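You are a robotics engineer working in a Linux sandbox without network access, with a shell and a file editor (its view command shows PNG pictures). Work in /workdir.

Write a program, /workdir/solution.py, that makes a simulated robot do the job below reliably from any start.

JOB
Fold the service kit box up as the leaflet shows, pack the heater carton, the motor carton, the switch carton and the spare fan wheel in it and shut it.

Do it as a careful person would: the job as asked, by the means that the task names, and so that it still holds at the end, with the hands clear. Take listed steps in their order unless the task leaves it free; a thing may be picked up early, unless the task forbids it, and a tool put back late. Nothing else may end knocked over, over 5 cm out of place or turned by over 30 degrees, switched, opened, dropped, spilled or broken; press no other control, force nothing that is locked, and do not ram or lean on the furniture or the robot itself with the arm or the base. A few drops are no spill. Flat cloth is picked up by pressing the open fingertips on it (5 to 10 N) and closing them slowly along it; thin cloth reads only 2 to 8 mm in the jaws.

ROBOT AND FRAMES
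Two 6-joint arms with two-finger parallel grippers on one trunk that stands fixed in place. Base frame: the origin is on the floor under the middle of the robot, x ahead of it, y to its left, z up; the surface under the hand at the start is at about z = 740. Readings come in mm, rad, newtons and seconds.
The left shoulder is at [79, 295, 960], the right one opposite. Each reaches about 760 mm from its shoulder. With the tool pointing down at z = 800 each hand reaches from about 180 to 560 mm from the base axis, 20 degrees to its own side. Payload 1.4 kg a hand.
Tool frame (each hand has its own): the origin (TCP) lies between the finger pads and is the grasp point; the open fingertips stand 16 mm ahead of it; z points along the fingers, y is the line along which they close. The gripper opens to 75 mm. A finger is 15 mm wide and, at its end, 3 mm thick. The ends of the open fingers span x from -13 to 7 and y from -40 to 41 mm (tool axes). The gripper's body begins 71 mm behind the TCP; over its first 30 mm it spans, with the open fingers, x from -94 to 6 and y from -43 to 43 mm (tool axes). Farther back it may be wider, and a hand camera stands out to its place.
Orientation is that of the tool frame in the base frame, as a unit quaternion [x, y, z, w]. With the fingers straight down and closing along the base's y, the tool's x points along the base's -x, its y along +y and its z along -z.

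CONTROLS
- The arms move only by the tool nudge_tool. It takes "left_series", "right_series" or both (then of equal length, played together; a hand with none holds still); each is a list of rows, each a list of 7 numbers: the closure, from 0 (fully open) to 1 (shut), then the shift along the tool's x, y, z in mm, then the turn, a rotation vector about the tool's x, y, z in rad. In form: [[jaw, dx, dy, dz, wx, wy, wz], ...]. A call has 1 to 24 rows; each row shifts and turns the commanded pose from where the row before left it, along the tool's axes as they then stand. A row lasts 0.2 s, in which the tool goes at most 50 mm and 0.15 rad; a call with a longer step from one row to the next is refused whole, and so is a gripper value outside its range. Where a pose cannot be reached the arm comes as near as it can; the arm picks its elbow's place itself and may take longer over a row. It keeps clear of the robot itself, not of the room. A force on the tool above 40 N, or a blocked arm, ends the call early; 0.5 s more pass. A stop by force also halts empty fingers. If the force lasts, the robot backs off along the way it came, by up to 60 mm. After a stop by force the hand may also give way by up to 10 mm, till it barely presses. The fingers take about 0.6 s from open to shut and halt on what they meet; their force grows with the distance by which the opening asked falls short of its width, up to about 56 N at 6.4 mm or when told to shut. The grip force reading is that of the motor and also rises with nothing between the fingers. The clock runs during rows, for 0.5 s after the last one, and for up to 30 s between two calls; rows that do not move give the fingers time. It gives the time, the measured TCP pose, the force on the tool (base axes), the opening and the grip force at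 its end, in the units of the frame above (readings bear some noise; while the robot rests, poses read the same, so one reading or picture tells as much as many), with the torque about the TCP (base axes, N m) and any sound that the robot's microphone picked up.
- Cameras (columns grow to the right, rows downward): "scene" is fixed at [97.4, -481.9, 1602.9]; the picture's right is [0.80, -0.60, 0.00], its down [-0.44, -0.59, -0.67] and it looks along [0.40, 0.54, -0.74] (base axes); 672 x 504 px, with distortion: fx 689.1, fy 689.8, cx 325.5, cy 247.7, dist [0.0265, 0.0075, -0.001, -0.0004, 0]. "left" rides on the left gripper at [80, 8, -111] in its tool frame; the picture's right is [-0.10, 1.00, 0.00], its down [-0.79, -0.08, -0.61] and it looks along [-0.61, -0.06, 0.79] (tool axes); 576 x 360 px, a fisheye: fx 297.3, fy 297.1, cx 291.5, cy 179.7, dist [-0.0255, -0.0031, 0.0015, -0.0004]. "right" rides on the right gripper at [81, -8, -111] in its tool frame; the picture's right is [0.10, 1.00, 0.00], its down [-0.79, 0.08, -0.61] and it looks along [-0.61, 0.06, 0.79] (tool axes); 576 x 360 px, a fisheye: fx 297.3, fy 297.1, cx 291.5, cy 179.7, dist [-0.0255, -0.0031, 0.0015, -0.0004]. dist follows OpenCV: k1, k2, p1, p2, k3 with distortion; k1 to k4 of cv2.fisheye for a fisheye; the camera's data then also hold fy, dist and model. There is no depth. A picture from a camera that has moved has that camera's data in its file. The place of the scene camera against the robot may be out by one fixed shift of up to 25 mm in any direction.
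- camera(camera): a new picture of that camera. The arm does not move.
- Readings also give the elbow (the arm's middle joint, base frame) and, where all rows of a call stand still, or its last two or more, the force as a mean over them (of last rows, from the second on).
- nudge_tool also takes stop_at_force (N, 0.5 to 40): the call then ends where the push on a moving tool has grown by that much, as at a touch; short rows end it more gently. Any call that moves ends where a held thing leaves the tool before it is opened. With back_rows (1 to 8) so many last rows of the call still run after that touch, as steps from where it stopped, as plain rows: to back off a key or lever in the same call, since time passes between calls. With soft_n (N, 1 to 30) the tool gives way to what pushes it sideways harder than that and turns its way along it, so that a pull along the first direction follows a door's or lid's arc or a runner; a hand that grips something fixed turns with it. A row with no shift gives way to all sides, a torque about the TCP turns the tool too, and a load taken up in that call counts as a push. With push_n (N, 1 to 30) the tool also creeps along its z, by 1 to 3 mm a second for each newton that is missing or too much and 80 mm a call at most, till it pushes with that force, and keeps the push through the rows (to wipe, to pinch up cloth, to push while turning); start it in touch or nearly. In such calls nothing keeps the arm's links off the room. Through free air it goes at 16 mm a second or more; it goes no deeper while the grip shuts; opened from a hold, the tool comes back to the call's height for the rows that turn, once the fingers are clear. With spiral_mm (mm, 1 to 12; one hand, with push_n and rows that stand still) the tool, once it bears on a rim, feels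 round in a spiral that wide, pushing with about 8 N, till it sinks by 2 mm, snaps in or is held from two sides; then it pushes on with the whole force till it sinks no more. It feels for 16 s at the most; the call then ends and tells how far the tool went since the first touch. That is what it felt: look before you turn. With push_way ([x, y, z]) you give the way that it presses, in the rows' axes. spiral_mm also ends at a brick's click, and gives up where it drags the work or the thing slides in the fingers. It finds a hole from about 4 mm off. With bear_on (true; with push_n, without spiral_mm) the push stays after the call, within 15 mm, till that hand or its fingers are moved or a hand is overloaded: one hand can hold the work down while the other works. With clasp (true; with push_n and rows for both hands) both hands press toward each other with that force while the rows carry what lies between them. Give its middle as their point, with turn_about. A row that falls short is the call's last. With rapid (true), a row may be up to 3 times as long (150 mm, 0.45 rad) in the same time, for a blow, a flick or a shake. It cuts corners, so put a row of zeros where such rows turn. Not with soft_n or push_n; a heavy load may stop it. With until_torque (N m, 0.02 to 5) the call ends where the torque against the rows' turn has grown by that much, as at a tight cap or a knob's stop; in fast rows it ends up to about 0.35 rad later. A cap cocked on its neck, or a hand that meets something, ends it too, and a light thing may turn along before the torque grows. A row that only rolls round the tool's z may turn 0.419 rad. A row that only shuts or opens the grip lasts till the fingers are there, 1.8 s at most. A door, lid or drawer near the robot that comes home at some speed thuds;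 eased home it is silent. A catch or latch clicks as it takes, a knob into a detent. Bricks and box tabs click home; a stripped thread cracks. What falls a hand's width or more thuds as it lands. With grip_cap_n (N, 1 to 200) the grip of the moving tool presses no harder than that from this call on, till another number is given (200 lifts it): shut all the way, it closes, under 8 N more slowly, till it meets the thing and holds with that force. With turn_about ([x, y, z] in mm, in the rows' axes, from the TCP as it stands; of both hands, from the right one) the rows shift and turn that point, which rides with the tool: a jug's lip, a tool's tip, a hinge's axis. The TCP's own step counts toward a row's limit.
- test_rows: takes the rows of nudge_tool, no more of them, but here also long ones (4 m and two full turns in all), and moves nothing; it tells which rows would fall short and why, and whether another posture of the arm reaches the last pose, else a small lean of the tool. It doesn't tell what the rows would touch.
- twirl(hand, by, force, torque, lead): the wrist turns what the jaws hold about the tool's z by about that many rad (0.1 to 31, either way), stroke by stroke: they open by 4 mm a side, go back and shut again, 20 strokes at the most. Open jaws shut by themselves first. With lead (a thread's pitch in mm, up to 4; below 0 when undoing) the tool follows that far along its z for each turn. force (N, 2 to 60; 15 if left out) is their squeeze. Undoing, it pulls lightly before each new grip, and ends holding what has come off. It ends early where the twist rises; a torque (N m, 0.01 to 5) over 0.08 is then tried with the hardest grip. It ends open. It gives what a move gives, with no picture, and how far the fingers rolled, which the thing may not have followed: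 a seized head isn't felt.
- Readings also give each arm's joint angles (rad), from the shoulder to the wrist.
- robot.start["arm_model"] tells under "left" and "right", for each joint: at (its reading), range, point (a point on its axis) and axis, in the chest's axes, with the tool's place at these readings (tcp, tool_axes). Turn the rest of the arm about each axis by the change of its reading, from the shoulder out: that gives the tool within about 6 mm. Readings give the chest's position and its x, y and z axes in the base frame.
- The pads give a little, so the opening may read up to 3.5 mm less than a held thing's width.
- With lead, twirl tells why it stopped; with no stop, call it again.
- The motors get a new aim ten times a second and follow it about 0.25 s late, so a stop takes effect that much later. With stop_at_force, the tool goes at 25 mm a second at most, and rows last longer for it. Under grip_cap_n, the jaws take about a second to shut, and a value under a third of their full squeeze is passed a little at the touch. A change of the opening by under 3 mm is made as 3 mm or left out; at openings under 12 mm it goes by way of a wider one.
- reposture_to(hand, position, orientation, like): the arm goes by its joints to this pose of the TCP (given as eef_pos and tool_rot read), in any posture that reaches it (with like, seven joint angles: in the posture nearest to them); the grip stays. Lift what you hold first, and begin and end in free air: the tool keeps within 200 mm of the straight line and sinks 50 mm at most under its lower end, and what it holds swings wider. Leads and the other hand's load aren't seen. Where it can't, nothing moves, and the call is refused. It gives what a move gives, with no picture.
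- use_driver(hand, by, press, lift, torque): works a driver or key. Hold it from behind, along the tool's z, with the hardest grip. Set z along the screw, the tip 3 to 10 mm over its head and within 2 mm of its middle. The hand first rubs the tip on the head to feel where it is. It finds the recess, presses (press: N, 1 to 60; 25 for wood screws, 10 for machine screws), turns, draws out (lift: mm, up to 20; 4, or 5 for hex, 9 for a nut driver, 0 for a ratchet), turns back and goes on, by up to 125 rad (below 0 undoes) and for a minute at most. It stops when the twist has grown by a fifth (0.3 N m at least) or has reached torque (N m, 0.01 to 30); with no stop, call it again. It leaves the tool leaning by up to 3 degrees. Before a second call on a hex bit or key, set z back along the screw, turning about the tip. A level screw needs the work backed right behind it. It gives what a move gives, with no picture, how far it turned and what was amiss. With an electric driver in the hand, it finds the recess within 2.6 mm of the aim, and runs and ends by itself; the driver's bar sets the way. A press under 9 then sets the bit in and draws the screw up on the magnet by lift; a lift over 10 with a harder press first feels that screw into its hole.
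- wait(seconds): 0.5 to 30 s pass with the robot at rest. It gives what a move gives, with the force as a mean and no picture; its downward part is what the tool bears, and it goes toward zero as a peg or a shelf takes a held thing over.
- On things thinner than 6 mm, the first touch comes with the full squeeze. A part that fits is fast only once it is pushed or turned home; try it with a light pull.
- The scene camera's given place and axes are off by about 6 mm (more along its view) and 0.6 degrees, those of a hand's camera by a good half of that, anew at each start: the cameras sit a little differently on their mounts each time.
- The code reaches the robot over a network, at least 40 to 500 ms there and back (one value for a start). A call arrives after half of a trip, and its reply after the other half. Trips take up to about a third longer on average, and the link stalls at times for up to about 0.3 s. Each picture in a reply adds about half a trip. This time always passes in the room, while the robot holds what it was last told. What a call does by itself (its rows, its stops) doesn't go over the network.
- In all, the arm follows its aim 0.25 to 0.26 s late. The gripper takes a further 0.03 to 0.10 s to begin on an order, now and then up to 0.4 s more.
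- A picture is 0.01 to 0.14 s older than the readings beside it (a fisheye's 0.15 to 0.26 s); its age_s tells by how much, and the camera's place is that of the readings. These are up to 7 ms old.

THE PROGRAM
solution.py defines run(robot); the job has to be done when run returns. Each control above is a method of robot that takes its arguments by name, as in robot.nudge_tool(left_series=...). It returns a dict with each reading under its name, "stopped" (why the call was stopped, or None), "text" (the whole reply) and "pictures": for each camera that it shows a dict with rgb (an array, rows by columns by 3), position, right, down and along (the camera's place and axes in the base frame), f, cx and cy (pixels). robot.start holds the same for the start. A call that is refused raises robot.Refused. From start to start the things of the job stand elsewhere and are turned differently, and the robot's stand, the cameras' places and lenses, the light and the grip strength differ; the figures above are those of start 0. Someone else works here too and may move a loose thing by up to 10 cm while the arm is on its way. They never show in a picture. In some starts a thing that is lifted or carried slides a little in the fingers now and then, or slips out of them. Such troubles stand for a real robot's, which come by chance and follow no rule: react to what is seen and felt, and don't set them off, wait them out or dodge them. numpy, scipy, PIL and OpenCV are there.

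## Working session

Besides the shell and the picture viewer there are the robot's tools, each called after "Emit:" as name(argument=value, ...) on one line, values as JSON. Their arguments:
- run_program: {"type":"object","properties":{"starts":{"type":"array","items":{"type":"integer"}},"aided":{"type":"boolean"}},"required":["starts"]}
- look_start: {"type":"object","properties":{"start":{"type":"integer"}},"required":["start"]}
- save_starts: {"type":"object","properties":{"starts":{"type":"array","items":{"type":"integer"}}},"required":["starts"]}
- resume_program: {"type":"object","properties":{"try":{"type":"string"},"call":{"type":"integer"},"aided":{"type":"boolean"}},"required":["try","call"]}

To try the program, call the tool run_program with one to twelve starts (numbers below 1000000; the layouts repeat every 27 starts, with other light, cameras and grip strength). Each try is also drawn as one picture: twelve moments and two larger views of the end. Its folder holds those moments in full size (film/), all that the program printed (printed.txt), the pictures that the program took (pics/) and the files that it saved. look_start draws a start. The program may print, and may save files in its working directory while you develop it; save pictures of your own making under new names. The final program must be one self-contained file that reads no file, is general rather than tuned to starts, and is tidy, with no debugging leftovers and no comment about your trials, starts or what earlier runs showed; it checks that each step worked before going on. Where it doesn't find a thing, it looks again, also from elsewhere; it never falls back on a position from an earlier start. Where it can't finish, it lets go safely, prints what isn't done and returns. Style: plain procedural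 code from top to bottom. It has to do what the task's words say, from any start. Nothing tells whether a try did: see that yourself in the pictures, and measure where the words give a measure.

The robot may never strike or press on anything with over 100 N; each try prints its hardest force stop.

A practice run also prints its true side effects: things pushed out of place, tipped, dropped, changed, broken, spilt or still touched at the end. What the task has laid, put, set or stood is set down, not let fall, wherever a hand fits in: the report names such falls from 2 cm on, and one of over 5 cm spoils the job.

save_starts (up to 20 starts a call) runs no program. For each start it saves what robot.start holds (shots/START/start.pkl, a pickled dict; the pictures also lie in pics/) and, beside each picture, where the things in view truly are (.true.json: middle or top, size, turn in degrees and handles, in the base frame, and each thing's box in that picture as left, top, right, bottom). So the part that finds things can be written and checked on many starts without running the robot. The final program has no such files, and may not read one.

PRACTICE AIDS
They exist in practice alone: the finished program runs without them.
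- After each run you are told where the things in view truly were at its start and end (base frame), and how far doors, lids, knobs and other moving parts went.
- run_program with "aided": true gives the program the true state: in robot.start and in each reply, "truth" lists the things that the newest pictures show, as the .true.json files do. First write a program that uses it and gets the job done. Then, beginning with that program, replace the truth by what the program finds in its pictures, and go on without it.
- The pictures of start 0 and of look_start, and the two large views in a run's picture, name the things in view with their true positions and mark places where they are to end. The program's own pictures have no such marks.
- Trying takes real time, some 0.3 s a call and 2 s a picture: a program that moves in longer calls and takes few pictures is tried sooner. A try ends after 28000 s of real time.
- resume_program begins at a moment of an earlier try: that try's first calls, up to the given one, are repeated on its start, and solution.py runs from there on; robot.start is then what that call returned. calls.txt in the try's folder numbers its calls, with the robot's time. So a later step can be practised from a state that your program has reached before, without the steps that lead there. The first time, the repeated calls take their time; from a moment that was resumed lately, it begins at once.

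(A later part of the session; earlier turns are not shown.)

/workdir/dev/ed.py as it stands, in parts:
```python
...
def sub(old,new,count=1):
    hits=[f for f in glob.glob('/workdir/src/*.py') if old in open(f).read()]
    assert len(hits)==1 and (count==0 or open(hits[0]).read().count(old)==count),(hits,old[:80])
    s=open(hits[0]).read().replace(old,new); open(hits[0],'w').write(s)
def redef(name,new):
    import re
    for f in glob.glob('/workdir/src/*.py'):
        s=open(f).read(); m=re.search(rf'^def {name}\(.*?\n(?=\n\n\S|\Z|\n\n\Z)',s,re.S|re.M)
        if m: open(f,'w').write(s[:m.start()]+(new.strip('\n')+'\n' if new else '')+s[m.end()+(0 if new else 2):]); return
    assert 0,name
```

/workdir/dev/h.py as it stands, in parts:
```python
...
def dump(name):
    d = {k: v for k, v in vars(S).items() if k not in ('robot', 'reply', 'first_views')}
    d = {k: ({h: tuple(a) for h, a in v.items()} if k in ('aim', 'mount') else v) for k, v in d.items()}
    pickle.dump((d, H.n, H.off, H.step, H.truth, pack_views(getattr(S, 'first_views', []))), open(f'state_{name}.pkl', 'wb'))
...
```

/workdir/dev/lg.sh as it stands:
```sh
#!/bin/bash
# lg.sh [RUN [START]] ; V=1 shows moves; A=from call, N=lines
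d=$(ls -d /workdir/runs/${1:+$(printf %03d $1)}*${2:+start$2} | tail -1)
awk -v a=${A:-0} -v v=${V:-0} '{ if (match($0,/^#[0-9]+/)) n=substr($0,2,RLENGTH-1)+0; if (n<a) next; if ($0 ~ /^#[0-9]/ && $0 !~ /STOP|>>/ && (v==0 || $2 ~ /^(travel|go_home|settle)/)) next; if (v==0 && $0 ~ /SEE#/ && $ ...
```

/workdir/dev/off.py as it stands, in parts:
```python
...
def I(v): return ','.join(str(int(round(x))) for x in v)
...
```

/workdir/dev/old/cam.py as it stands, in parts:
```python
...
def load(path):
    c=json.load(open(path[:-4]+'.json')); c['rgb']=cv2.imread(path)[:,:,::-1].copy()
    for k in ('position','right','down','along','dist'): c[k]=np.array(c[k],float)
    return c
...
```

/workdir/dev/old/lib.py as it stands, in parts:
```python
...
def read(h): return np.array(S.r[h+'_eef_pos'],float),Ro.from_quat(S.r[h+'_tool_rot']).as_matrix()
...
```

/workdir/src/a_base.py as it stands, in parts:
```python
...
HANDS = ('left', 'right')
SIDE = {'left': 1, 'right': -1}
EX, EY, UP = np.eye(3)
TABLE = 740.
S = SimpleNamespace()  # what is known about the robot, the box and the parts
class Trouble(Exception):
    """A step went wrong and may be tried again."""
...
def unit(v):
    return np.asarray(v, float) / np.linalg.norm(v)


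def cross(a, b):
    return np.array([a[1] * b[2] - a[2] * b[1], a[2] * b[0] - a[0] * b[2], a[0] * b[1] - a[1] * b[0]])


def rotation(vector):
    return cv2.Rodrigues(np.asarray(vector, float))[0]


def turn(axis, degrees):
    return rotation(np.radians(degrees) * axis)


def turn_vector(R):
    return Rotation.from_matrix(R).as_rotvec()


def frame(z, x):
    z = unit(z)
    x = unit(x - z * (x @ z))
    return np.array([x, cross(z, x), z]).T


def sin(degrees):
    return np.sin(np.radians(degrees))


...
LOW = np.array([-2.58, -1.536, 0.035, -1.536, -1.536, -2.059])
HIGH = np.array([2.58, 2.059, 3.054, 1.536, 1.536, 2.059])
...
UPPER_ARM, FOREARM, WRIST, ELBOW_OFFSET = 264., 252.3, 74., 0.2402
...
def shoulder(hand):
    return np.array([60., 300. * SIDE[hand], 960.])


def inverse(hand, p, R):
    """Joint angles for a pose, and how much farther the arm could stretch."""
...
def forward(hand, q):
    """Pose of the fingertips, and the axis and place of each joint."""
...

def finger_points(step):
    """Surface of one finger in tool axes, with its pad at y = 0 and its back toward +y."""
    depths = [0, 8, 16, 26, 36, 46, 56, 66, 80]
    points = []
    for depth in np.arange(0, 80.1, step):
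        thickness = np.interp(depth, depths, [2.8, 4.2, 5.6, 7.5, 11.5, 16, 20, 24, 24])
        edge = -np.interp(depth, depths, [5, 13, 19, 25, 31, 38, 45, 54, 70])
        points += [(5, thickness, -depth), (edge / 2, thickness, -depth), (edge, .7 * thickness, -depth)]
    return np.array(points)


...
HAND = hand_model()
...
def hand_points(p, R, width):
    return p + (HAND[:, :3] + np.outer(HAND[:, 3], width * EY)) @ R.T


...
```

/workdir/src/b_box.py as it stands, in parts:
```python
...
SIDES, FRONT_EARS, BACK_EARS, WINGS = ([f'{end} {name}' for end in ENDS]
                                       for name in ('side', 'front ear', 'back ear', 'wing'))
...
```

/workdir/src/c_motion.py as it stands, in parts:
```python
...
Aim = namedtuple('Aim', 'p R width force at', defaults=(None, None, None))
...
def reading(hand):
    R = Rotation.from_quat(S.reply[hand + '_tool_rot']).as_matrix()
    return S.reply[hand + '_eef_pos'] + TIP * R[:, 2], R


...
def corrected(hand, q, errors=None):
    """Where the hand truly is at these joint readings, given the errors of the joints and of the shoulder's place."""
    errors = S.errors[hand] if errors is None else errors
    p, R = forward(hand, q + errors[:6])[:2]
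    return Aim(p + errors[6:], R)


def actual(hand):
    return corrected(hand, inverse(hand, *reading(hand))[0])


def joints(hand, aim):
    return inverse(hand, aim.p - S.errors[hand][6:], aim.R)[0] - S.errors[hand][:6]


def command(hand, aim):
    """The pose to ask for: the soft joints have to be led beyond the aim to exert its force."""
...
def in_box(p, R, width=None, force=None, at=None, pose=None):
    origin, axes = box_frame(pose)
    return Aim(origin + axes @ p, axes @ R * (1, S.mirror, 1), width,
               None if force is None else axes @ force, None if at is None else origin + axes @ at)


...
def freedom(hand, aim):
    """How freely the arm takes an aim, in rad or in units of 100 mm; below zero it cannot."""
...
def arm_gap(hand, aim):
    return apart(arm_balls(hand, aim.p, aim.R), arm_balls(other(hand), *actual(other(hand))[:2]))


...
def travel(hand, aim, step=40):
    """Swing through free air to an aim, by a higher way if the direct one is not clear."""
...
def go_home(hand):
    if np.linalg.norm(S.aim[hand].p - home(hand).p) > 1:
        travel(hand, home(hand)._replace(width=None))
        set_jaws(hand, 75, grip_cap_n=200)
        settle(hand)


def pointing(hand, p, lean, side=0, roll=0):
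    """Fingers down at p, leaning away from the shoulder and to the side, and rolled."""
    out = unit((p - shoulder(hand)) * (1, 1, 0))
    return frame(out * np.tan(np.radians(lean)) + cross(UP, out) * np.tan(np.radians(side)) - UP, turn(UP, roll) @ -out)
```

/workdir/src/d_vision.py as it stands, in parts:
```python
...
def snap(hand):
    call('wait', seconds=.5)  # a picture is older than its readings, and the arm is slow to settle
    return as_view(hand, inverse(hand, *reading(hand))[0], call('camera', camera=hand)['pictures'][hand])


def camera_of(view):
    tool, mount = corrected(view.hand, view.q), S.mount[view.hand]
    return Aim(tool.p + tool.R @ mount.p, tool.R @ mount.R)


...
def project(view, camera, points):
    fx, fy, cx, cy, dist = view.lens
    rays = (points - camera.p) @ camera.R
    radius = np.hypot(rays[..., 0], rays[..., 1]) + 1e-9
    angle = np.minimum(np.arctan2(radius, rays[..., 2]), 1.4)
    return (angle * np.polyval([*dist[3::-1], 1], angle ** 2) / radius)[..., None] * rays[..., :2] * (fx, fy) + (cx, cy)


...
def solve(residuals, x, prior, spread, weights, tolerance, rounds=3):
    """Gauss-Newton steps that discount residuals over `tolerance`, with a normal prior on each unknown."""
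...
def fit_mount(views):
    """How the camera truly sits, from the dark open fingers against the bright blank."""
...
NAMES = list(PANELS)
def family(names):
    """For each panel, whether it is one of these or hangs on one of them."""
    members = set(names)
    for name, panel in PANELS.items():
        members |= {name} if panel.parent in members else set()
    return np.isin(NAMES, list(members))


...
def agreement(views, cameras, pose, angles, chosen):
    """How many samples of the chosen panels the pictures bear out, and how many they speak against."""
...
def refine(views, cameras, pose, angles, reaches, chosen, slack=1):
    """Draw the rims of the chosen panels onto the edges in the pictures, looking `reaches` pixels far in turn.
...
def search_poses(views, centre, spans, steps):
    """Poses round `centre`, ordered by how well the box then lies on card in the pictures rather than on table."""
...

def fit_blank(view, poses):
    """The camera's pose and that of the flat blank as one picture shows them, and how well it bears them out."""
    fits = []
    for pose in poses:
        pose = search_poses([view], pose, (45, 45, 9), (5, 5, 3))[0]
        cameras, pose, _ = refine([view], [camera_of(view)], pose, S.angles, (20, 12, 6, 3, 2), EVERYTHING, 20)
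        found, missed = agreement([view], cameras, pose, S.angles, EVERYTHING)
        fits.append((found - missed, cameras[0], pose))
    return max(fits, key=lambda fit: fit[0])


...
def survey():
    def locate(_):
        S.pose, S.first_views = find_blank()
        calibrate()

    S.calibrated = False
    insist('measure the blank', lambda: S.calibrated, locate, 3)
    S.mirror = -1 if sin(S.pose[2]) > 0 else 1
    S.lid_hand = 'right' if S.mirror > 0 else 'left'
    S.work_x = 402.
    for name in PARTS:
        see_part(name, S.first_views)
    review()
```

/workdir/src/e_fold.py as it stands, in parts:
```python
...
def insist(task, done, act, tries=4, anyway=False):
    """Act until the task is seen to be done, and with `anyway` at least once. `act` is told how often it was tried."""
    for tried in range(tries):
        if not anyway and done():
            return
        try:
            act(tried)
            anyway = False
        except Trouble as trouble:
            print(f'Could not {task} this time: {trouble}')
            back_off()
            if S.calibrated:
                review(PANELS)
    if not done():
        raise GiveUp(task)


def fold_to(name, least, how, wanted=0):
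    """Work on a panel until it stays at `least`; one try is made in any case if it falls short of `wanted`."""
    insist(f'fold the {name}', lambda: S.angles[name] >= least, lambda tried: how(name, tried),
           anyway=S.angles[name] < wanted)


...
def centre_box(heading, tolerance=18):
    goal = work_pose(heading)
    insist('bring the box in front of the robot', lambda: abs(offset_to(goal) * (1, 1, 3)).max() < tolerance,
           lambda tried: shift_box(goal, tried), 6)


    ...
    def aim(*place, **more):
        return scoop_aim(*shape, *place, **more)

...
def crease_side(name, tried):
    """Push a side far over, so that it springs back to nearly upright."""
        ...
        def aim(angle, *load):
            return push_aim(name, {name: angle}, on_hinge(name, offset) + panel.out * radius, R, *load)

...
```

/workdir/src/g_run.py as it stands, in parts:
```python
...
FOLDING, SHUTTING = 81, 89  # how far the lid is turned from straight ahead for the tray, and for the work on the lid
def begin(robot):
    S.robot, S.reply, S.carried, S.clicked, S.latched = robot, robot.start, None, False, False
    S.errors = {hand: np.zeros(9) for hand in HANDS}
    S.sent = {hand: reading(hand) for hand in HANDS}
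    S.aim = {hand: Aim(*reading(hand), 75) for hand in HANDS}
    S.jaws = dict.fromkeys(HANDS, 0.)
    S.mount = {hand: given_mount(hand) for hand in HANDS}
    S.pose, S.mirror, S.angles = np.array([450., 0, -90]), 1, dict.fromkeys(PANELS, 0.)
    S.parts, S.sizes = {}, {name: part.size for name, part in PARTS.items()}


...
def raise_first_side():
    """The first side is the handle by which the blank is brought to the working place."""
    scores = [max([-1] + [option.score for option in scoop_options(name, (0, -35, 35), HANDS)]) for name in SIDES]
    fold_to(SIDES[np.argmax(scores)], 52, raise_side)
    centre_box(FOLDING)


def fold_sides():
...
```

```bash
cd /workdir; cat > dev/t_cal1.py <<'E'
exec(open('/workdir/dev/off.py').read())
D={}
for f in 'ab': D.update(pickle.load(open(f'/workdir/dev/cal_{f}.pkl','rb')))
def torques(hand,q):
    p,R,axes,places=forward(hand,q); tau=np.zeros(6)
    com=p+R@[-30,0,-125]
    for m,c,j in ((.6,(places[1]+places[2])/2,2),(.5,places[2],2),(.5,(places[2]+places[3])/2,3),(.35,places[3],3),(.35,places[4],4),(.8,com,6)):
        tau[:j]+=np.cross(axes,(c-places)/1000)[:j]@(-9.8*m*UP)
    return tau
def cam(hand,q,mount,e,tau):
    dq=e[:6]+tau*e[9:15]
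    p,R=forward(hand,q+dq)[:2]; p=p+e[6:9]; R=R
    c=Aim(p+R@mount[0],R@mount[1])
    return Aim(c.p+R@e[15:18],R@rotation(e[18:21])@mount[1]),p
spread=np.r_[.02,.02,.02,.05,.05,.05,12,12,5, 1e-9,.004,.004,.03,.03,.03, 3,3,3,.02,.02,.02]
def fit(L,hand,mount,mask,e0):
    def res(x):
        e=e0*(1-mask)+x*mask*spread
        return np.concatenate([x*1.]+[((project(SimpleNamespace(lens=l['lens']),cam(hand,l['q'],mount,e,l['tau'])[0],l['P'][::3])-l['T'][::3])*l['N'][::3]).sum(1)*l['w'] for l in L])
    s=least_squares(res,np.zeros(len(spread)),loss='soft_l1'); e=e0*(1-mask)+s.x*mask*spread
    return e
def err(L,hand,mount,e):
    return np.array([np.sqrt((((project(SimpleNamespace(lens=l['lens']),cam(hand,l['q'],mount,e,l['tau'])[0],l['P'])-l['T'])*l['N']).sum(1)**2).mean()) for l in L])
if __name__=='__main__':
  for run,(LL,errors,mounts) in D.items():
    for hand in HANDS:
        L=[l for l in LL if l['hand']==hand]; seen=0; K=[]
        for l in L:
            l['tau']=torques(hand,l['q']); l['w']=.3
            if l['kind']=='review':
                seen+=1
                if seen%5!=1: continue
            K.append(l)
        e0=np.r_[errors[hand],np.zeros(12)]; s=f'{run} {hand} {len(K)} now {np.mean(err(K,hand,mounts[hand],e0)):.2f}'
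        for name,mask in (('off',[1]*9+[0]*12),('sag',[1]*15+[0]*6),('mount',[1]*9+[0]*6+[1]*6),('all',[1]*21)):
            e=fit(K,hand,mounts[hand],np.array(mask),e0); s+=f' | {name} {np.mean(err(K,hand,mounts[hand],e)):.2f}'
            if name=='off': s+=f' [{I(np.degrees(e[:6])*10)}/{I(e[6:9])}]'
            if name=='sag': s+=f' [{I(e[10:15]*1000)}]'
            if name=='mount': s+=f' [{I(e[15:18])}/{I(np.degrees(e[18:21])*10)}]'
        print(s,flush=True)
E
time python3 dev/t_cal1.py
```

```text
101_8 left 17 now 1.44 | off 1.03 [6,2,5,-41,10,12/-13,1,5] | sag 0.84 [1,1,11,-4,18] | mount 0.98 [-1,-1,0/-3,1,1] | all 0.73
101_8 right 32 now 5.51 | off 1.95 [6,27,-12,-21,41,-26/-3,-12,9] | sag 1.38 [4,-2,21,26,69] | mount 1.80 [2,2,-1/5,-1,-3] | all 1.30
101_25 left 16 now 2.11 | off 1.49 [-4,1,3,-46,-12,11/-14,2,2] | sag 1.10 [3,0,12,-9,13] | mount 1.06 [1,-2,-5/-3,5,3] | all 0.88
101_25 right 14 now 1.37 | off 1.19 [-4,6,5,-27,-8,40/-4,1,6] | sag 0.98 [1,0,10,-15,11] | mount 0.99 [1,1,-2/6,0,-9] | all 0.92
97_7 left 39 now 1.70 | off 1.39 [-4,6,-4,20,-17,-33/9,2,0] | sag 1.22 [1,-1,12,-11,83] | mount 1.34 [1,0,-2/-2,1,3] | all 1.12
97_7 right 35 now 2.97 | off 1.70 [-5,9,-2,11,-11,-12/8,0,3] | sag 1.28 [1,3,10,-8,74] | mount 1.49 [-1,1,-4/5,5,-1] | all 1.22
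101_0 left 36 now 1.94 | off 1.37 [-3,6,-4,3,-13,12/3,5,1] | sag 0.95 [2,1,9,-15,86] | mount 1.15 [1,-1,-1/-1,3,1] | all 0.84
101_0 right 37 now 3.87 | off 2.17 [-8,11,-2,25,-24,14/14,4,5] | sag 1.56 [2,4,4,-1,72] | mount 2.05 [1,0,-4/0,2,-2] | all 1.48
real	0m15.475s
user	0m28.443s
sys	0m0.091s
```

```bash
cd /workdir; ls -la runs/*/data.pkl | awk '{print $5,$9}' | sed 's/runs.//; s/.data.pkl//' | tr '\n' ' '
```

```text
12031373 090_start5 11372521 091_start5 7774459 092_start5 326951 093_start5 330533 094_start5 26782966 095_start5 10872659 096_start5 25855356 097_start0 31360813 097_start25 54485353 097_start7 11367098 097_start8 1766376 098_start0 2320446 099_start0 622038 100_start25 50379019 101_start0 21142985 101_start25 37607630 101_start8 
```

```bash
cd /workdir; (python3 dev/t_cal0.py 97_0,97_25,97_8 c & python3 dev/t_cal0.py 90_5,91_5,92_5 d; wait) 2>&1 | tail; cat > dev/t_cal2.py <<'E'
exec(open('/workdir/dev/off.py').read())
import os
D={}
for f in os.environ.get('F','abc'): D.update(pickle.load(open(f'/workdir/dev/cal_{f}.pkl','rb')))
def torques(hand,q,cx=-25):
    p,R,axes,places=forward(hand,q); tau=np.zeros(6)
    com=p+R@[cx,0,-125]
    for m,c,j in ((.6,(places[1]+places[2])/2,2),(.5,places[2],2),(.5,(places[2]+places[3])/2,3),(.35,places[3],3),(.35,places[4],4),(.8,com,6)):
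        tau[:j]+=np.cross(axes,(c-places)/1000)[:j]@(-9.8*m*UP)
    return tau
def camera(hand,q,mount,e):
    p,R=forward(hand,q+e[:6])[:2]; p=p+e[6:9]
    return Aim(p+R@mount[0]+R@e[9:12],R@rotation(e[12:15])@mount[1]),p
# linearise: per view, the information on the 15 parameters (6 joints, 3 shift, 6 mount)
G=[]
for run,(LL,errors,mounts) in D.items():
    for hand in HANDS:
        seen=0; K=[]
        for l in LL:
            if l['hand']!=hand: continue
            if l['kind']=='review':
                seen+=1
                if seen%6!=1: continue
            e0=np.r_[errors[hand],np.zeros(6)]; v=SimpleNamespace(lens=l['lens'])
            f=lambda e:((project(v,camera(hand,l['q'],mounts[hand],e)[0],l['P'])-l['T'])*l['N']).sum(1)
            r=f(e0); J=np.array([(f(e0+d)-r)/1e-4 for d in 1e-4*np.eye(15)]).T
            Jp=np.array([(camera(hand,l['q'],mounts[hand],e0+d)[1]-camera(hand,l['q'],mounts[hand],e0)[1])/1e-4 for d in 1e-4*np.eye(15)]).T
            K.append(dict(J=J,r=r-J@e0,tau=torques(hand,l['q']),q=l['q'],kind=l['kind'],n=l['n'],Jp=Jp,e0=e0,where=l['where']))
        G.append((run,hand,K))
pickle.dump(G,open('/workdir/dev/cal_G.pkl','wb'))
E
F=abcd python3 dev/t_cal2.py; cat > dev/t_cal3.py <<'E'
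import numpy as np,pickle
G=pickle.load(open('/workdir/dev/cal_G.pkl','rb'))
spread=np.r_[.02,.02,.02,.05,.05,.05,12,12,5,1,1,1,.005,.005,.005]
def run(feats,label,show=True):
    nf=len(feats); n=nf+15*len(G); W={}
    for it in range(4):
        A=np.zeros((n,n)); b=np.zeros(n); A[:nf,:nf]+=np.eye(nf)*1e-3
        for g,(_,hand,K) in enumerate(G):
            idx=np.r_[:nf,nf+15*g:nf+15*g+15]; A[idx[nf:],idx[nf:]]+=spread**-2
            for i,k in enumerate(K):
                J=np.c_[np.array([k['J'][:,j]*f(k) for j,f in feats]).reshape(nf,len(k['r'])).T,k['J']]; k['JJ']=J; w=W.get((g,i),1)*8/len(k['r'])
                A[np.ix_(idx,idx)]+=w*J.T@J; b[idx]-=w*J.T@k['r']
        x=np.linalg.solve(A,b); E=[]
        for g,(_,hand,K) in enumerate(G):
            idx=np.r_[:nf,nf+15*g:nf+15*g+15]
            for i,k in enumerate(K): e=np.sqrt(((k['JJ']@x[idx]+k['r'])**2).mean()); W[g,i]=1/(1+(e/1.5)**2); E.append(e); k['e']=e
    sd=np.sqrt(np.diag(np.linalg.inv(A)))
    print(label,f'mean {np.mean(E):.3f} p90 {np.percentile(E,90):.2f}',' '.join(f'{j+1}:{1000*v:.1f}±{1000*s:.1f}' for (j,_),v,s in zip(feats,x,sd)))
    return x
lin=lambda j:(j,lambda k:k['tau'][j]); play=lambda j,t:(j,lambda k:np.tanh(k['tau'][j]/t))
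if __name__=='__main__':
    T=np.array([k['tau'] for g in G for k in g[2]]); print(len(T),np.percentile(T,[2,50,98],axis=0).round(2))
    run([],'none')
    run([lin(j) for j in range(1,6)],'lin')
    for t in (.01,.03,.1): run([lin(j) for j in range(1,6)]+[play(3,3*t),play(4,3*t),play(5,t)],f'play{t}')
    run([lin(j) for j in range(1,6)]+[(j,lambda k,j=j:k['q'][j]) for j in range(6)],'gain')
E
python3 dev/t_cal3.py
```

```text
90_5 14
91_5 35
92_5 24
97_0 64
97_25 79
97_8 27
375 [[ 0.    4.39  2.61 -0.44 -0.29 -0.09]
 [ 0.    6.9   3.89 -0.02 -0.    0.  ]
 [ 0.   10.68  4.67  0.58  0.29  0.09]]
none mean 1.318 p90 2.06 
lin mean 1.093 p90 1.83 2:2.1±0.1 3:0.8±0.3 4:11.1±0.7 5:0.9±1.9 6:55.9±7.3
play0.01 mean 1.093 p90 1.80 2:2.1±0.1 3:0.8±0.3 4:11.6±1.0 5:5.2±2.8 6:41.3±14.1 4:-0.2±0.3 5:-1.1±0.5 6:1.2±0.9
play0.03 mean 1.090 p90 1.81 2:2.1±0.1 3:0.7±0.3 4:12.5±1.3 5:-3.3±4.0 6:2.5±24.2 4:-0.6±0.4 5:0.9±0.8 6:4.1±1.8
play0.1 mean 1.089 p90 1.81 2:2.1±0.1 3:0.7±0.3 4:10.3±2.7 5:-35.6±13.7 6:-193.9±100.5 4:0.2±1.2 5:13.2±4.9 6:30.2±12.2
gain mean 1.067 p90 1.69 2:-1.7±0.6 3:2.8±0.5 4:4.8±2.0 5:-18.9±4.2 6:69.5±8.8 1:-2.1±0.8 2:15.2±3.4 3:-7.0±0.9 4:-7.7±1.8 5:-9.3±1.7 6:0.4±0.3
```

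```bash
cd /workdir; cat > dev/t_cal4.py <<'E'
import numpy as np,pickle
G=pickle.load(open('/workdir/dev/cal_G.pkl','rb'))
C=np.array([0,2.1,.8,11,1,56])/1000
def fit(K,c,spread):
    A=np.diag(spread**-2); b=np.zeros(15)
    for k in K:
        w=8/len(k['r']); r=k['r']+k['J'][:,:6]@(c*k['tau']); A=A+w*k['J'].T@k['J']; b-=w*k['J'].T@r
    return np.linalg.solve(A,b)
def ev(K,c,x): return np.array([np.sqrt(((k['r']+k['J'][:,:6]@(c*k['tau'])+k['J']@x)**2).mean()) for k in K])
sp=np.r_[.02,.02,.02,.05,.05,.05,12,12,5,1e-3,1e-3,1e-3,1e-6,1e-6,1e-6]
X=[]
for run,hand,K in G:
    B=[k for k in K if k['kind']=='blank']; O=[k for k in K if k['kind']=='box']
    if not B or not O: continue
    xa=fit(K,C,sp); X.append(xa)
    def tip(c,x): return np.array([k['Jp']@(x-xa)+k['Jp'][:,:6]@((c-C)*k['tau']) for k in O])
    rm=lambda a:np.sqrt((a**2).mean(0)).round(1)
    print(run,hand,len(B),len(O),'now %.2f'%np.mean([np.sqrt(((k['r']+k['J']@k['e0'])**2).mean()) for k in O]),rm(np.array([k['Jp']@(k['e0']-xa)-k['Jp'][:,:6]@(C*k['tau']) for k in O])),
      'nosag %.2f'%ev(O,0*C,fit(B,0*C,sp)).mean(),rm(tip(0*C,fit(B,0*C,sp))),'sag %.2f'%ev(O,C,fit(B,C,sp)).mean(),rm(tip(C,fit(B,C,sp))),'best %.2f'%ev(O,C,xa).mean(),np.r_[np.degrees(xa[:6])*10,xa[6:9]].round().astype(int))
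E
python3 dev/t_cal4.py
```

```text
101_8 left 5 7 now 1.94 [1.7 1.3 2. ] nosag 2.53 [2.3 0.5 2. ] sag 1.40 [1.1 0.7 0.9] best 0.98 [  6 -17   8 -36  11  14 -10   1   1]
101_8 right 5 22 now 5.82 [4.5 1.2 4.2] nosag 7.10 [5.7 4.5 1.4] sag 4.61 [3.9 3.7 0.4] best 1.33 [  8  -2   1 -20  42 -26  -1  -9   2]
101_25 left 5 8 now 2.77 [2.1 1.3 0.6] nosag 2.79 [1.5 1.4 0.2] sag 2.35 [0.3 1.2 1.4] best 1.11 [ -1 -17   5 -42 -11  16 -12   2  -3]
101_25 right 5 6 now 1.14 [0.5 1.2 0.5] nosag 2.40 [0.3 2.9 0.6] sag 2.29 [0.6 2.5 0.6] best 1.09 [ -6 -20  11 -21  -8  37  -1   1  -1]
97_7 left 5 27 now 1.81 [1.7 0.9 1.3] nosag 2.11 [1.  0.8 0.5] sag 1.97 [1.3 0.5 0.8] best 1.34 [ -4 -17   5  21 -18 -32  12   2  -6]
97_7 right 5 23 now 3.36 [2.8 1.1 0.6] nosag 3.80 [2.6 2.1 1.5] sag 2.39 [1.2 1.9 0.9] best 1.49 [ -4 -16   8  10 -12 -13  10   2  -2]
101_0 left 5 24 now 2.17 [1.5 0.6 1.5] nosag 2.24 [1.3 0.9 1.2] sag 1.47 [0.5 0.7 0.9] best 1.12 [ -4 -16   5   4 -13  13   5   3  -4]
101_0 right 5 25 now 4.46 [3.1 1.9 2.8] nosag 4.27 [1.5 2.8 1.8] sag 3.17 [0.5 2.  1.1] best 2.00 [ -8 -12   6  24 -25  12  16   5   0]
97_0 left 5 22 now 2.30 [1.4 0.5 1.4] nosag 2.36 [1.2 0.8 1.2] sag 1.47 [0.5 0.6 0.9] best 1.19 [ -4 -15   5   4 -14  13   6   3  -4]
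97_0 right 5 2 now 2.08 [2.3 0.5 1.4] nosag 2.38 [0.9 1.3 1. ] sag 1.28 [0.2 0.7 0.1] best 0.96 [ -4 -15   6  29 -23  19  16   6  -4]
97_25 left 5 21 now 3.00 [1.1 2.1 1.7] nosag 3.13 [1.3 1.  1.5] sag 2.69 [1.1 0.9 1.1] best 2.24 [ -8 -15  13 -49 -13  11 -15  -2   2]
97_25 right 5 8 now 1.48 [1.1 0.6 0.8] nosag 1.97 [1.4 1.7 0.3] sag 1.72 [1.6 1.3 0.4] best 1.04 [ -3 -15  -1 -14  -9  39  -5   3  -2]
```

```bash
cd /workdir; cat > dev/t_cal5.py <<'E'
exec(open('/workdir/dev/t_cal3.py').read().split("if __name__")[0])
s=lambda k:np.sin([k['q'][1],k['q'][1]+k['q'][2]-.2402,k['q'][1]+k['q'][2]+k['q'][3]])
f=lambda j,i:(j,lambda k:s(k)[i]); one=lambda j:(j,lambda k:1.)
x=run([f(1,0),f(1,1),f(1,2),f(2,1),f(2,2),f(3,2)],'s')
x=run([f(1,0),f(1,1),f(1,2),f(2,1),f(2,2),f(3,2),one(1),one(2)],'s+c')
x=run([(1,lambda k:s(k)@[1,.6,.18]),(2,lambda k:s(k)@[0,1,.3]),f(3,2),one(1),one(2),lin(5)],'tied6')
x=run([(1,lambda k:s(k)@[1,.6,.18]),(2,lambda k:s(k)@[0,1,.3]),f(3,2),one(1),one(2)],'tied')
X=x[5:].reshape(-1,15)
for g,r in zip(G,X): print(g[0],g[1],np.r_[np.degrees(r[:6])*10,r[6:12],np.degrees(r[12:])*10].round().astype(int))
E
python3 dev/t_cal5.py
```

```text
s mean 1.098 p90 1.73 2:18.0±0.9 2:-12.9±2.9 2:2.1±2.2 3:22.9±2.8 3:-4.6±3.7 4:22.5±3.4
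s+c mean 1.098 p90 1.75 2:18.4±0.9 2:-9.3±4.0 2:2.0±2.2 3:19.6±3.8 3:-4.2±3.7 4:22.3±3.4 2:-11.1±6.4 3:-1.9±5.5
tied6 mean 1.094 p90 1.80 2:17.5±0.9 3:1.3±1.1 4:13.6±0.9 2:-27.9±5.2 3:9.4±5.0 6:54.5±7.3
tied mean 1.107 p90 1.79 2:18.4±0.9 3:0.4±1.1 4:14.3±0.9 2:-30.5±5.1 3:10.7±5.0
101_8 left [  7  -6   6 -36  10  15 -10   2  -1  -1  -1   0  -2   1   1]
101_8 right [  7   6   0 -20  44 -27   0 -10  -2   0   1  -2   1   0  -1]
101_25 left [ -1   3  -5 -45 -10  16 -13   3  -1   1  -1  -1   1   3   1]
101_25 right [ -5  -8   3 -16  -8  36  -1   1  -4   0   1   1   1   0  -2]
97_7 left [ -5  -4   1  20 -21 -32  12   2  -6  -2   0  -1  -3   5   0]
97_7 right [ -4  -2   6   7  -9 -14  10   1  -2  -1   1  -1   4   3  -1]
101_0 left [ -5  -3   2   2 -16  13   5   4  -4  -1   0   0  -2   4   1]
101_0 right [ -7   1   4  23 -24  12  16   6  -1   0   0   0   0   1  -1]
97_0 left [ -3  -4   4   1 -16  13   6   4  -4  -1  -1  -1  -2   4   1]
97_0 right [ -3  -1   2  27 -21  20  16   6  -3   0   0   0   1   1   0]
97_25 left [ -3   2  -7 -36 -12  13 -15   2  -3   0   1  -1   1   2  -1]
97_25 right [ -3  -3  -2 -14  -8  40  -4   3  -4   0   0  -1   2   0   0]
97_8 left [  5   0   4 -39   6  12 -11   3  -1  -1   0  -2  -2   5   0]
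97_8 right [  4   5  -3 -16  44 -26  -2  -8  -3   0   0   0   1  -5   1]
90_5 left [ 0  5  1 -9  7 17  1 -1  1  0  0  0  0  1  1]
90_5 right [ 11   6  -7 -16  17 -11  -8  -1  -2   0   1   0   2   3  -2]
91_5 left [-3  1 -2 -7  7 23 -1 -4 -1  0 -1  0 -1  4  1]
91_5 right [ 10   5  -8 -11  16  -8  -6  -2  -2   0   1   0   3   2  -2]
92_5 left [ 4 -5  1 -3  6 25  2  1 -5  0  0  0  0  1  0]
92_5 right [  4   1   0 -15  12  -6   0  -2  -1   0   0   0   0   0   0]
```

```bash
cd /workdir; cat dev/ed.py; cat > /tmp/e1.py <<'E'
exec(open('/workdir/dev/ed.py').read())
sub('''def finger_points(step):''','''def sag(q):
    """How far the links give under the arm's own weight beyond what the motors read, joint by joint."""
    upper, fore, hand = np.sin([q[1], q[1] + q[2] - ELBOW_OFFSET, q[1] + q[2] + q[3]])
    return np.array([0, .018 * (upper + .6 * fore + .18 * hand) - .029, .01, .014 * hand, 0, 0])


def finger_points(step):''')
sub("    p, R = forward(hand, q + errors[:6])[:2]\n","    p, R = forward(hand, q + errors[:6] + sag(q))[:2]\n")
sub('''    return inverse(hand, aim.p - S.errors[hand][6:], aim.R)[0] - S.errors[hand][:6]
''','''    q = inverse(hand, aim.p - S.errors[hand][6:], aim.R)[0] - S.errors[hand][:6]
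    return q - sag(q)
''')
redef('fit_blank','''def fit_blank(view, poses):
    """The camera's pose and that of the blank as one picture shows its flat panels, and how well it bears them out."""
    fits, flat = [], ~family([name for name in NAMES if S.angles[name]])
    for pose in poses:
        pose = search_poses([view], pose, (45, 45, 9), (5, 5, 3))[0]
        cameras, pose, _ = refine([view], [camera_of(view)], pose, S.angles, (20, 12, 6, 3, 2), flat, 20)
        found, missed = agreement([view], cameras, pose, S.angles, flat)
        fits.append((found - missed, cameras[0], pose))
    return max(fits, key=lambda fit: fit[0])
''')
redef('calibrate','''def sight_blank(hand):
    """Look at the blank from several postures: the joint readings, and the hand's true pose relative to the blank."""
    middle, views, sightings = in_box([0, 55, 0], np.eye(3)).p, [], []
    for lean, side, roll, height in ((10, 0, 0, 150), (30, 25, -60, 100), (5, -25, 60, 100), (35, -10, 20, 80)):
        p = middle + [0, 50 * SIDE[hand], height]
        R = pointing(hand, p, lean, side * SIDE[hand], roll * SIDE[hand])
        toward = unit((shoulder(hand) - p) * (1, 1, 0))
        travel(hand, max((Aim(p + toward * back, R, 75) for back in range(0, 240, 10)),
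                         key=lambda aim: min(.15, freedom(hand, aim), (arm_gap(hand, aim) - 30) / 200)))
        views.append(snap(hand))
    go_home(hand)
    views.append(snap(hand))
    if not S.sightings:
        S.mount[hand] = fit_mount(views)
    for view in views:
        merit, camera, (x, y, heading) = fit_blank(view, [S.pose])
        R, axes = camera.R @ S.mount[hand].R.T, turn(UP, heading)
        if merit > 30:
            sightings.append((hand, view.q, (camera.p - R @ S.mount[hand].p - (x, y, TABLE)) @ axes, axes.T @ R))
    if len(sightings) < 3:
        raise Trouble('the blank was not seen well enough')
    return sightings


def calibrate():
    """Find the errors of the arms' readings from all sightings of the blank, at each place where it has rested."""
    S.angles = {name: angle * (angle > 15) for name, angle in S.angles.items()}
    rests = S.sightings + [(S.pose, sight_blank('left') + sight_blank('right'))]

    def residuals(x):
        errors = dict(zip(HANDS, x[:18].reshape(2, 9)))
        parts = [x[:18] / np.tile([.012, .012, .012, .05, .05, .05, 12, 12, 5], 2)]
        for hand in HANDS:
            p, R = np.array([300, 330 * SIDE[hand], 914]), frame(-UP, -EX)
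            parts.append((corrected(hand, inverse(hand, p, R)[0], errors[hand]).p - p) / 5)
        for pose, (_, sightings) in zip(x[18:].reshape(-1, 3), rests):
            origin, axes = np.r_[pose[:2], TABLE], turn(UP, pose[2])
            for hand, q, p, R in sightings:
                tool = corrected(hand, q, errors[hand])
                parts += [origin + axes @ p - tool.p, turn_vector(axes @ R @ tool.R.T) / .005]
        return np.concatenate(parts)

    start = least_squares(residuals, np.concatenate([np.zeros(18)] + [pose for pose, _ in rests]), x_scale='jac').x
    fit = least_squares(residuals, start, x_scale='jac', loss='soft_l1', f_scale=2)
    if np.percentile(abs(fit.fun[-6 * len(rests[-1][1]):]), 82) > 3.5:
        raise Trouble('the sightings of the blank disagree')
    S.pose, S.errors, S.sightings = fit.x[-3:], dict(zip(HANDS, fit.x[:18].reshape(2, 9))), rests
    for hand in HANDS:
        S.aim[hand] = corrected(hand, inverse(hand, *S.sent[hand])[0])._replace(width=75)
''')
sub('''    S.calibrated = False
    insist('measure the blank', lambda: S.calibrated, locate, 3)
''','''    insist('measure the blank', lambda: S.sightings, locate, 3)
''')
sub("            if S.calibrated:\n","            if S.sightings:\n")
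sub('''    S.aim = {hand: Aim(*reading(hand), 75) for hand in HANDS}
''','''    S.aim = {hand: actual(hand)._replace(width=75) for hand in HANDS}
''')
sub("    S.errors = {hand: np.zeros(9) for hand in HANDS}\n","    S.errors, S.sightings = {hand: np.zeros(9) for hand in HANDS}, []\n")
sub('''    fold_to(SIDES[np.argmax(scores)], 52, raise_side)
    centre_box(FOLDING)
''','''    fold_to(SIDES[np.argmax(scores)], 52, raise_side)
    centre_box(FOLDING)
    insist('measure the blank at the working place', lambda: S.sightings[1:], lambda _: calibrate(), 3)
''')
E
python3 /tmp/e1.py; grep -n "work_x" src/*.py; V=0 A=195 N=30 dev/lg.sh 101 25
```

```text
import glob
def sub(old,new,count=1):
    hits=[f for f in glob.glob('/workdir/src/*.py') if old in open(f).read()]
    assert len(hits)==1 and (count==0 or open(hits[0]).read().count(old)==count),(hits,old[:80])
    s=open(hits[0]).read().replace(old,new); open(hits[0],'w').write(s)
def redef(name,new):
    import re
    for f in glob.glob('/workdir/src/*.py'):
        s=open(f).read(); m=re.search(rf'^def {name}\(.*?\n(?=\n\n\S|\Z|\n\n\Z)',s,re.S|re.M)
        if m: open(f,'w').write(s[:m.start()]+(new.strip('\n')+'\n' if new else '')+s[m.end()+(0 if new else 2):]); return
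    assert 0,name
src/d_vision.py:520:    S.work_x = 402.
src/e_fold.py:145:    return np.array([S.work_x, S.mirror * 45., -S.mirror * heading])
   SEE#203 review 383,40,-83 inner=24 NS=67 err [-5.5, 1.6, 0.4] top=-5/0 BAD
=== fold the near side try 0 (call 203, step 3)
   OPT push<crease_side right 0.19 35 z0,0,-100 x-6,100,0 147 hold -30,-93
   SEE#229 review 383,40,-83 NS=80 err [-5.1, 1.4, 0.5] top=-5/0 BAD
=== fold the far side try 0 (call 229, step 3)
   TROUBLE the two arms do not get there together
   SEE#233 review<fold_sides 383,40,-83 inner=20 err [-5, 1.4, 0.5] inner=20/26 BAD
=== fold the far side try 1 (call 233, step 3)
   TROUBLE the two arms do not get there together
   SEE#237 review<fold_sides 383,40,-83  err [-4.9, 1.4, 0.5] inner=20/26 BAD
=== fold the far side try 2 (call 237, step 3)
   TROUBLE the two arms do not get there together
   SEE#241 review<fold_sides 383,40,-83  err [-4.9, 1.2, 0.5] inner=20/26 BAD
=== fold the far side try 3 (call 241, step 3)
   TROUBLE the two arms do not get there together
   SEE#245 review<fold_sides 383,40,-83  err [-4.9, 1.3, 0.5] inner=20/26 BAD
##### FAILED GiveUp('fold the far side')
```

```bash
cd /workdir; grep -A6 "far side try 0 (call 229" runs/101_start25/log.txt | cut -c1-200; grep -h "OPT push<crease_side" runs/09[5-9]*/log.txt runs/101*/log.txt | cut -c1-120; cat > /tmp/t1.py <<'E'
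exec(open('/workdir/dev/off.py').read())
d=pickle.load(open('/workdir/runs/101_start25/state_c229.pkl','rb'))[0]
S.angles=d['angles']; S.mirror=1; S.sightings=[1]
class Done(Exception): pass
def with_hold(options,spots,skip=0):
    print(I(S.pose),len(options),[(o.hand[0],round(o.score,2),o.shape[0]) for o in options[:4]]); S.o=options; raise Done
for x in (375,385,395,405,415):
  for y,h in ((45,-81),(25,-81),(45,-88)):
    S.pose=np.array([x,y,h],float)
    try: crease_side('far side',0)
    except Done: pass
E
python3 /tmp/t1.py
```

```text
=== fold the far side try 0 (call 229, step 3)
   TROUBLE the two arms do not get there together
   SEE#233 review:845<fold_sides 383,40,-83 inner=20 err [-5.0, 1.4, 0.5] inner=20/26 BAD
=== fold the far side try 1 (call 233, step 3)
   TROUBLE the two arms do not get there together
   SEE#237 review:845<fold_sides 383,40,-83  err [-4.9, 1.4, 0.5] inner=20/26 BAD
=== fold the far side try 2 (call 237, step 3)
375,45,-81 45 [('l', np.float64(0.12), -35), ('l', np.float64(0.12), 0), ('l', np.float64(0.12), -35), ('l', np.float64(0.11), 0)]
375,25,-81 39 [('l', np.float64(0.12), -35), ('l', np.float64(0.12), -35), ('l', np.float64(0.09), 0), ('l', np.float64(0.08), -35)]
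375,45,-88 36 [('l', np.float64(0.09), -35), ('l', np.float64(0.08), 0), ('l', np.float64(0.07), 0), ('l', np.float64(0.07), -35)]
385,45,-81 39 [('l', np.float64(0.11), -35), ('l', np.float64(0.1), -35), ('l', np.float64(0.09), 0), ('l', np.float64(0.08), 0)]
385,25,-81 30 [('l', np.float64(0.11), -35), ('l', np.float64(0.11), -35), ('l', np.float64(0.07), -35), ('l', np.float64(0.05), -35)]
385,45,-88 33 [('l', np.float64(0.08), -35), ('l', np.float64(0.06), -35), ('l', np.float64(0.04), -35), ('l', np.float64(0.04), -35)]
395,45,-81 30 [('l', np.float64(0.1), -35), ('l', np.float64(0.09), -35), ('l', np.float64(0.06), -35), ('l', np.float64(0.05), -35)]
395,25,-81 20 [('l', np.float64(0.1), -35), ('l', np.float64(0.1), -35), ('l', np.float64(0.01), -35), ('l', np.float64(0.0), -35)]
395,45,-88 20 [('l', np.float64(0.07), -35), ('l', np.float64(0.05), -35), ('l', np.float64(-0.02), -35), ('l', np.float64(-0.04), -35)]
405,45,-81 20 [('l', np.float64(0.09), -35), ('l', np.float64(0.08), -35), ('l', np.float64(-0.0), -35), ('l', np.float64(-0.01), -35)]
405,25,-81 18 [('l', np.float64(0.03), -35), ('l', np.float64(0.02), -35), ('l', np.float64(-0.01), -35), ('l', np.float64(-0.01), 0)]
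405,45,-88 17 [('l', np.float64(-0.0), -35), ('l', np.float64(-0.01), -35), ('l', np.float64(-0.05), -35), ('l', np.float64(-0.05), 0)]
415,45,-81 18 [('l', np.float64(0.02), -35), ('l', np.float64(0.01), -35), ('l', np.float64(-0.02), -35), ('l', np.float64(-0.03), 0)]
415,25,-81 8 [('l', np.float64(-0.02), -35), ('l', np.float64(-0.05), -35), ('l', np.float64(-0.06), -35), ('l', np.float64(-0.09), -35)]
415,45,-88 6 [('l', np.float64(-0.06), -35), ('l', np.float64(-0.09), -35), ('l', np.float64(-0.13), -35), ('l', np.float64(-0.14), -35)]
```

```bash
cd /workdir; cat > /tmp/t1.py <<'E'
exec(open('/workdir/dev/off.py').read())
d=pickle.load(open('/workdir/runs/101_start25/state_c229.pkl','rb'))[0]
vars(S).update(d); S.aim={h:Aim(*a) for h,a in S.aim.items()}; S.sightings=[1]
print({n:I(p) for n,p in S.parts.items()},I(S.pose),{n:round(a) for n,a in S.angles.items()})
_r=ranked
def ranked(*a,**k):
    o=_r(*a,**k); print('ranked',len(o),[(x.hand[0],round(float(x.score),2)) for x in o[:5]]); return o
def passable(*o): print([round(float(x.score),2) for x in o],o[0].shape); raise SystemExit
try: crease_side('far side',0)
except Trouble as t: print(t)
S.parts={}
crease_side('far side',0)
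E
python3 /tmp/t1.py; grep -h "OPT push<crease_side" runs/*/log.txt | cut -c1-120 | tail -12
```

```text
{'heater carton': '376,426,740,71', 'motor carton': '590,379,740,173', 'switch carton': '599,-242,740,86', 'spare fan wheel': '436,-353,740,0'} 383,40,-83 {'floor': 0, 'front': 5, 'top': -5, 'inner': 24, 'back': 0, 'lid': 0, 'flap': -1, 'near side': 80, 'near front ear': 1, 'near back ear': 2, 'near wing': 3, 'far side': 62, 'far front ear': 0, 'far back ear': 0, 'far wing': -2}
ranked 1 [('l', -0.15)]
ranked 135 [('r', 0.29), ('r', 0.29), ('r', 0.29), ('r', 0.28), ('r', 0.28)]
[0.25, -0.15] ((np.float64(30.0), 93), (10, 0, -105))
```

```bash
cd /workdir; cat > /tmp/t1.py <<'E'
exec(open('/workdir/dev/off.py').read())
d=pickle.load(open('/workdir/runs/101_start25/state_c229.pkl','rb'))[0]
vars(S).update(d); S.aim={h:Aim(*a) for h,a in S.aim.items()}; S.sightings=[1]
S.errors['left'][1]-=.005
def why(hand,aim):
    sent=command(hand,aim); m={'table':(hand_points(aim.p,aim.R,aim.width or 0)[HAND[:,2]<-61,2].min()-TABLE)/100}
    if aim.force is not None: m['lead']=1.25-np.linalg.norm(sent[0]-aim.p)/100; m['twist']=3*(.36-np.linalg.norm(turn_vector(sent[1]@aim.R.T)))
    for t,(p,R) in zip('sa',[sent]+[aim[:2]]*(aim.force is not None)):
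        q,st=inverse(hand,p,R); m[t+'stretch']=st/100
        for j in range(6): m[f'{t}j{j+1}']=min(q[j]-LOW[j],HIGH[j]-q[j])
    k=min(m,key=m.get); return f'{k}={m[k]:.2f}'
def ranked(c,**k):
    c=[x for x in c if x[0]=='left']; sc=[min(freedom(x[0],a) for a in x[1]) for x in c]
    for i in np.argsort(sc)[::-1][:14]:
        x=c[i]; print(f'{sc[i]:.2f} pen {x[2]:.2f}',x[3][0],I(x[3][1][:,2]*100),I(x[3][1][:,0]*100),[why(x[0],a) for a in x[1]])
    raise SystemExit
crease_side('far side',0)
E
python3 /tmp/t1.py; grep -h "OPT push.*crease_side" runs/*/log.txt | cut -c1-120 | tail -12
```

```text
-0.01 pen 0.16 -35 -31,-9,-95 77,-61,-19 ['sstretch=0.13', 'sstretch=0.31', 'sstretch=0.56', 'twist=0.47', 'twist=-0.01']
-0.04 pen 0.15 -35 -2,32,-95 83,-52,-19 ['sstretch=0.13', 'sstretch=0.34', 'sstretch=0.58', 'twist=0.44', 'twist=-0.04']
-0.04 pen 0.16 0 0,32,-95 80,-57,-19 ['sstretch=0.00', 'sstretch=0.15', 'sstretch=0.38', 'twist=0.45', 'twist=-0.04']
-0.05 pen 0.16 0 -32,-7,-95 73,-65,-19 ['sstretch=0.00', 'sstretch=0.12', 'sstretch=0.36', 'twist=0.48', 'twist=-0.02']
-0.06 pen 0.17 -35 0,0,-100 -71,-70,0 ['sstretch=0.09', 'sstretch=0.27', 'sj6=0.37', 'sj6=0.42', 'twist=-0.06']
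-0.07 pen 0.08 -35 -17,12,-98 80,-57,-21 ['sstretch=0.18', 'sstretch=0.38', 'sstretch=0.62', 'twist=0.43', 'twist=-0.07']
-0.07 pen 0.08 0 -16,13,-98 76,-61,-21 ['sstretch=0.00', 'sstretch=0.19', 'sstretch=0.42', 'twist=0.45', 'twist=-0.07']
-0.07 pen 0.13 -35 15,21,-97 40,88,25 ['sj4=0.06', 'sstretch=0.28', 'sj4=0.38', 'sj4=0.44', 'twist=-0.07']
-0.08 pen 0.24 -35 15,21,-97 -70,-67,-25 ['sj4=0.09', 'sj6=0.22', 'sj6=0.27', 'sj6=0.31', 'twist=-0.08']
-0.09 pen 0.18 0 0,0,-100 -75,-66,0 ['sj4=-0.07', 'sstretch=0.08', 'sj4=0.32', 'sj4=0.40', 'twist=-0.07']
-0.10 pen 0.24 -35 -15,-21,-97 -70,-67,25 ['sj4=-0.02', 'sstretch=0.03', 'sj4=0.37', 'sj4=0.44', 'twist=-0.03']
-0.11 pen 0.22 -35 -31,-9,-95 10,-99,6 ['sstretch=0.26', 'sstretch=0.42', 'sj4=0.67', 'twist=0.49', 'twist=-0.11']
-0.11 pen 0.25 0 16,20,-97 -74,-63,-25 ['sj4=-0.11', 'sstretch=0.13', 'sj6=0.26', 'sj6=0.30', 'twist=-0.08']
-0.11 pen 0.06 -35 0,0,-100 43,90,0 ['sj4=0.14', 'sstretch=0.36', 'aj6=0.41', 'aj6=0.39', 'twist=-0.11']
   OPT push:1289<crease_side left -0.15 -35 z-31,-9,-95 x77,-60,-19 2 hold 30,93
   OPT push:1289<crease_side left 0.17 0 z-12,17,-98 x-26,-96,-13 208 hold -30,93
   OPT push:1289<crease_side left 0.18 -35 z0,0,-100 x40,91,0 37 hold 30,93
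   OPT push:1293<crease_side left 0.22 0 z0,0,-100 x-25,-97,0 131 hold -30,93
   OPT push:1293<crease_side left 0.23 -35 z-17,12,-98 x95,29,-13 127 hold 30,93
   OPT push:1293<crease_side left 0.22 -35 z0,0,-100 x-19,-98,0 131 hold -30,93
   OPT push:1293<crease_side left -0.00 -35 z-17,11,-98 x82,-53,-21 15 hold 30,93
   OPT push:1298<crease_side left 0.16 -35 z-14,16,-98 x-18,-98,-13 171 hold -30,93
   OPT push:1298<crease_side left 0.08 -35 z-18,11,-98 x82,-53,-21 22 hold 30,93
   OPT push:1298<crease_side right 0.19 35 z0,0,-100 x-6,100,0 147 hold -30,-93
   OPT push:1298<crease_side right 0.16 -35 z0,0,-100 x-19,-98,0 126 hold -30,93
   OPT push:1298<crease_side right 0.03 -35 z-31,-10,-95 x79,-59,-19 19 hold 30,93
```

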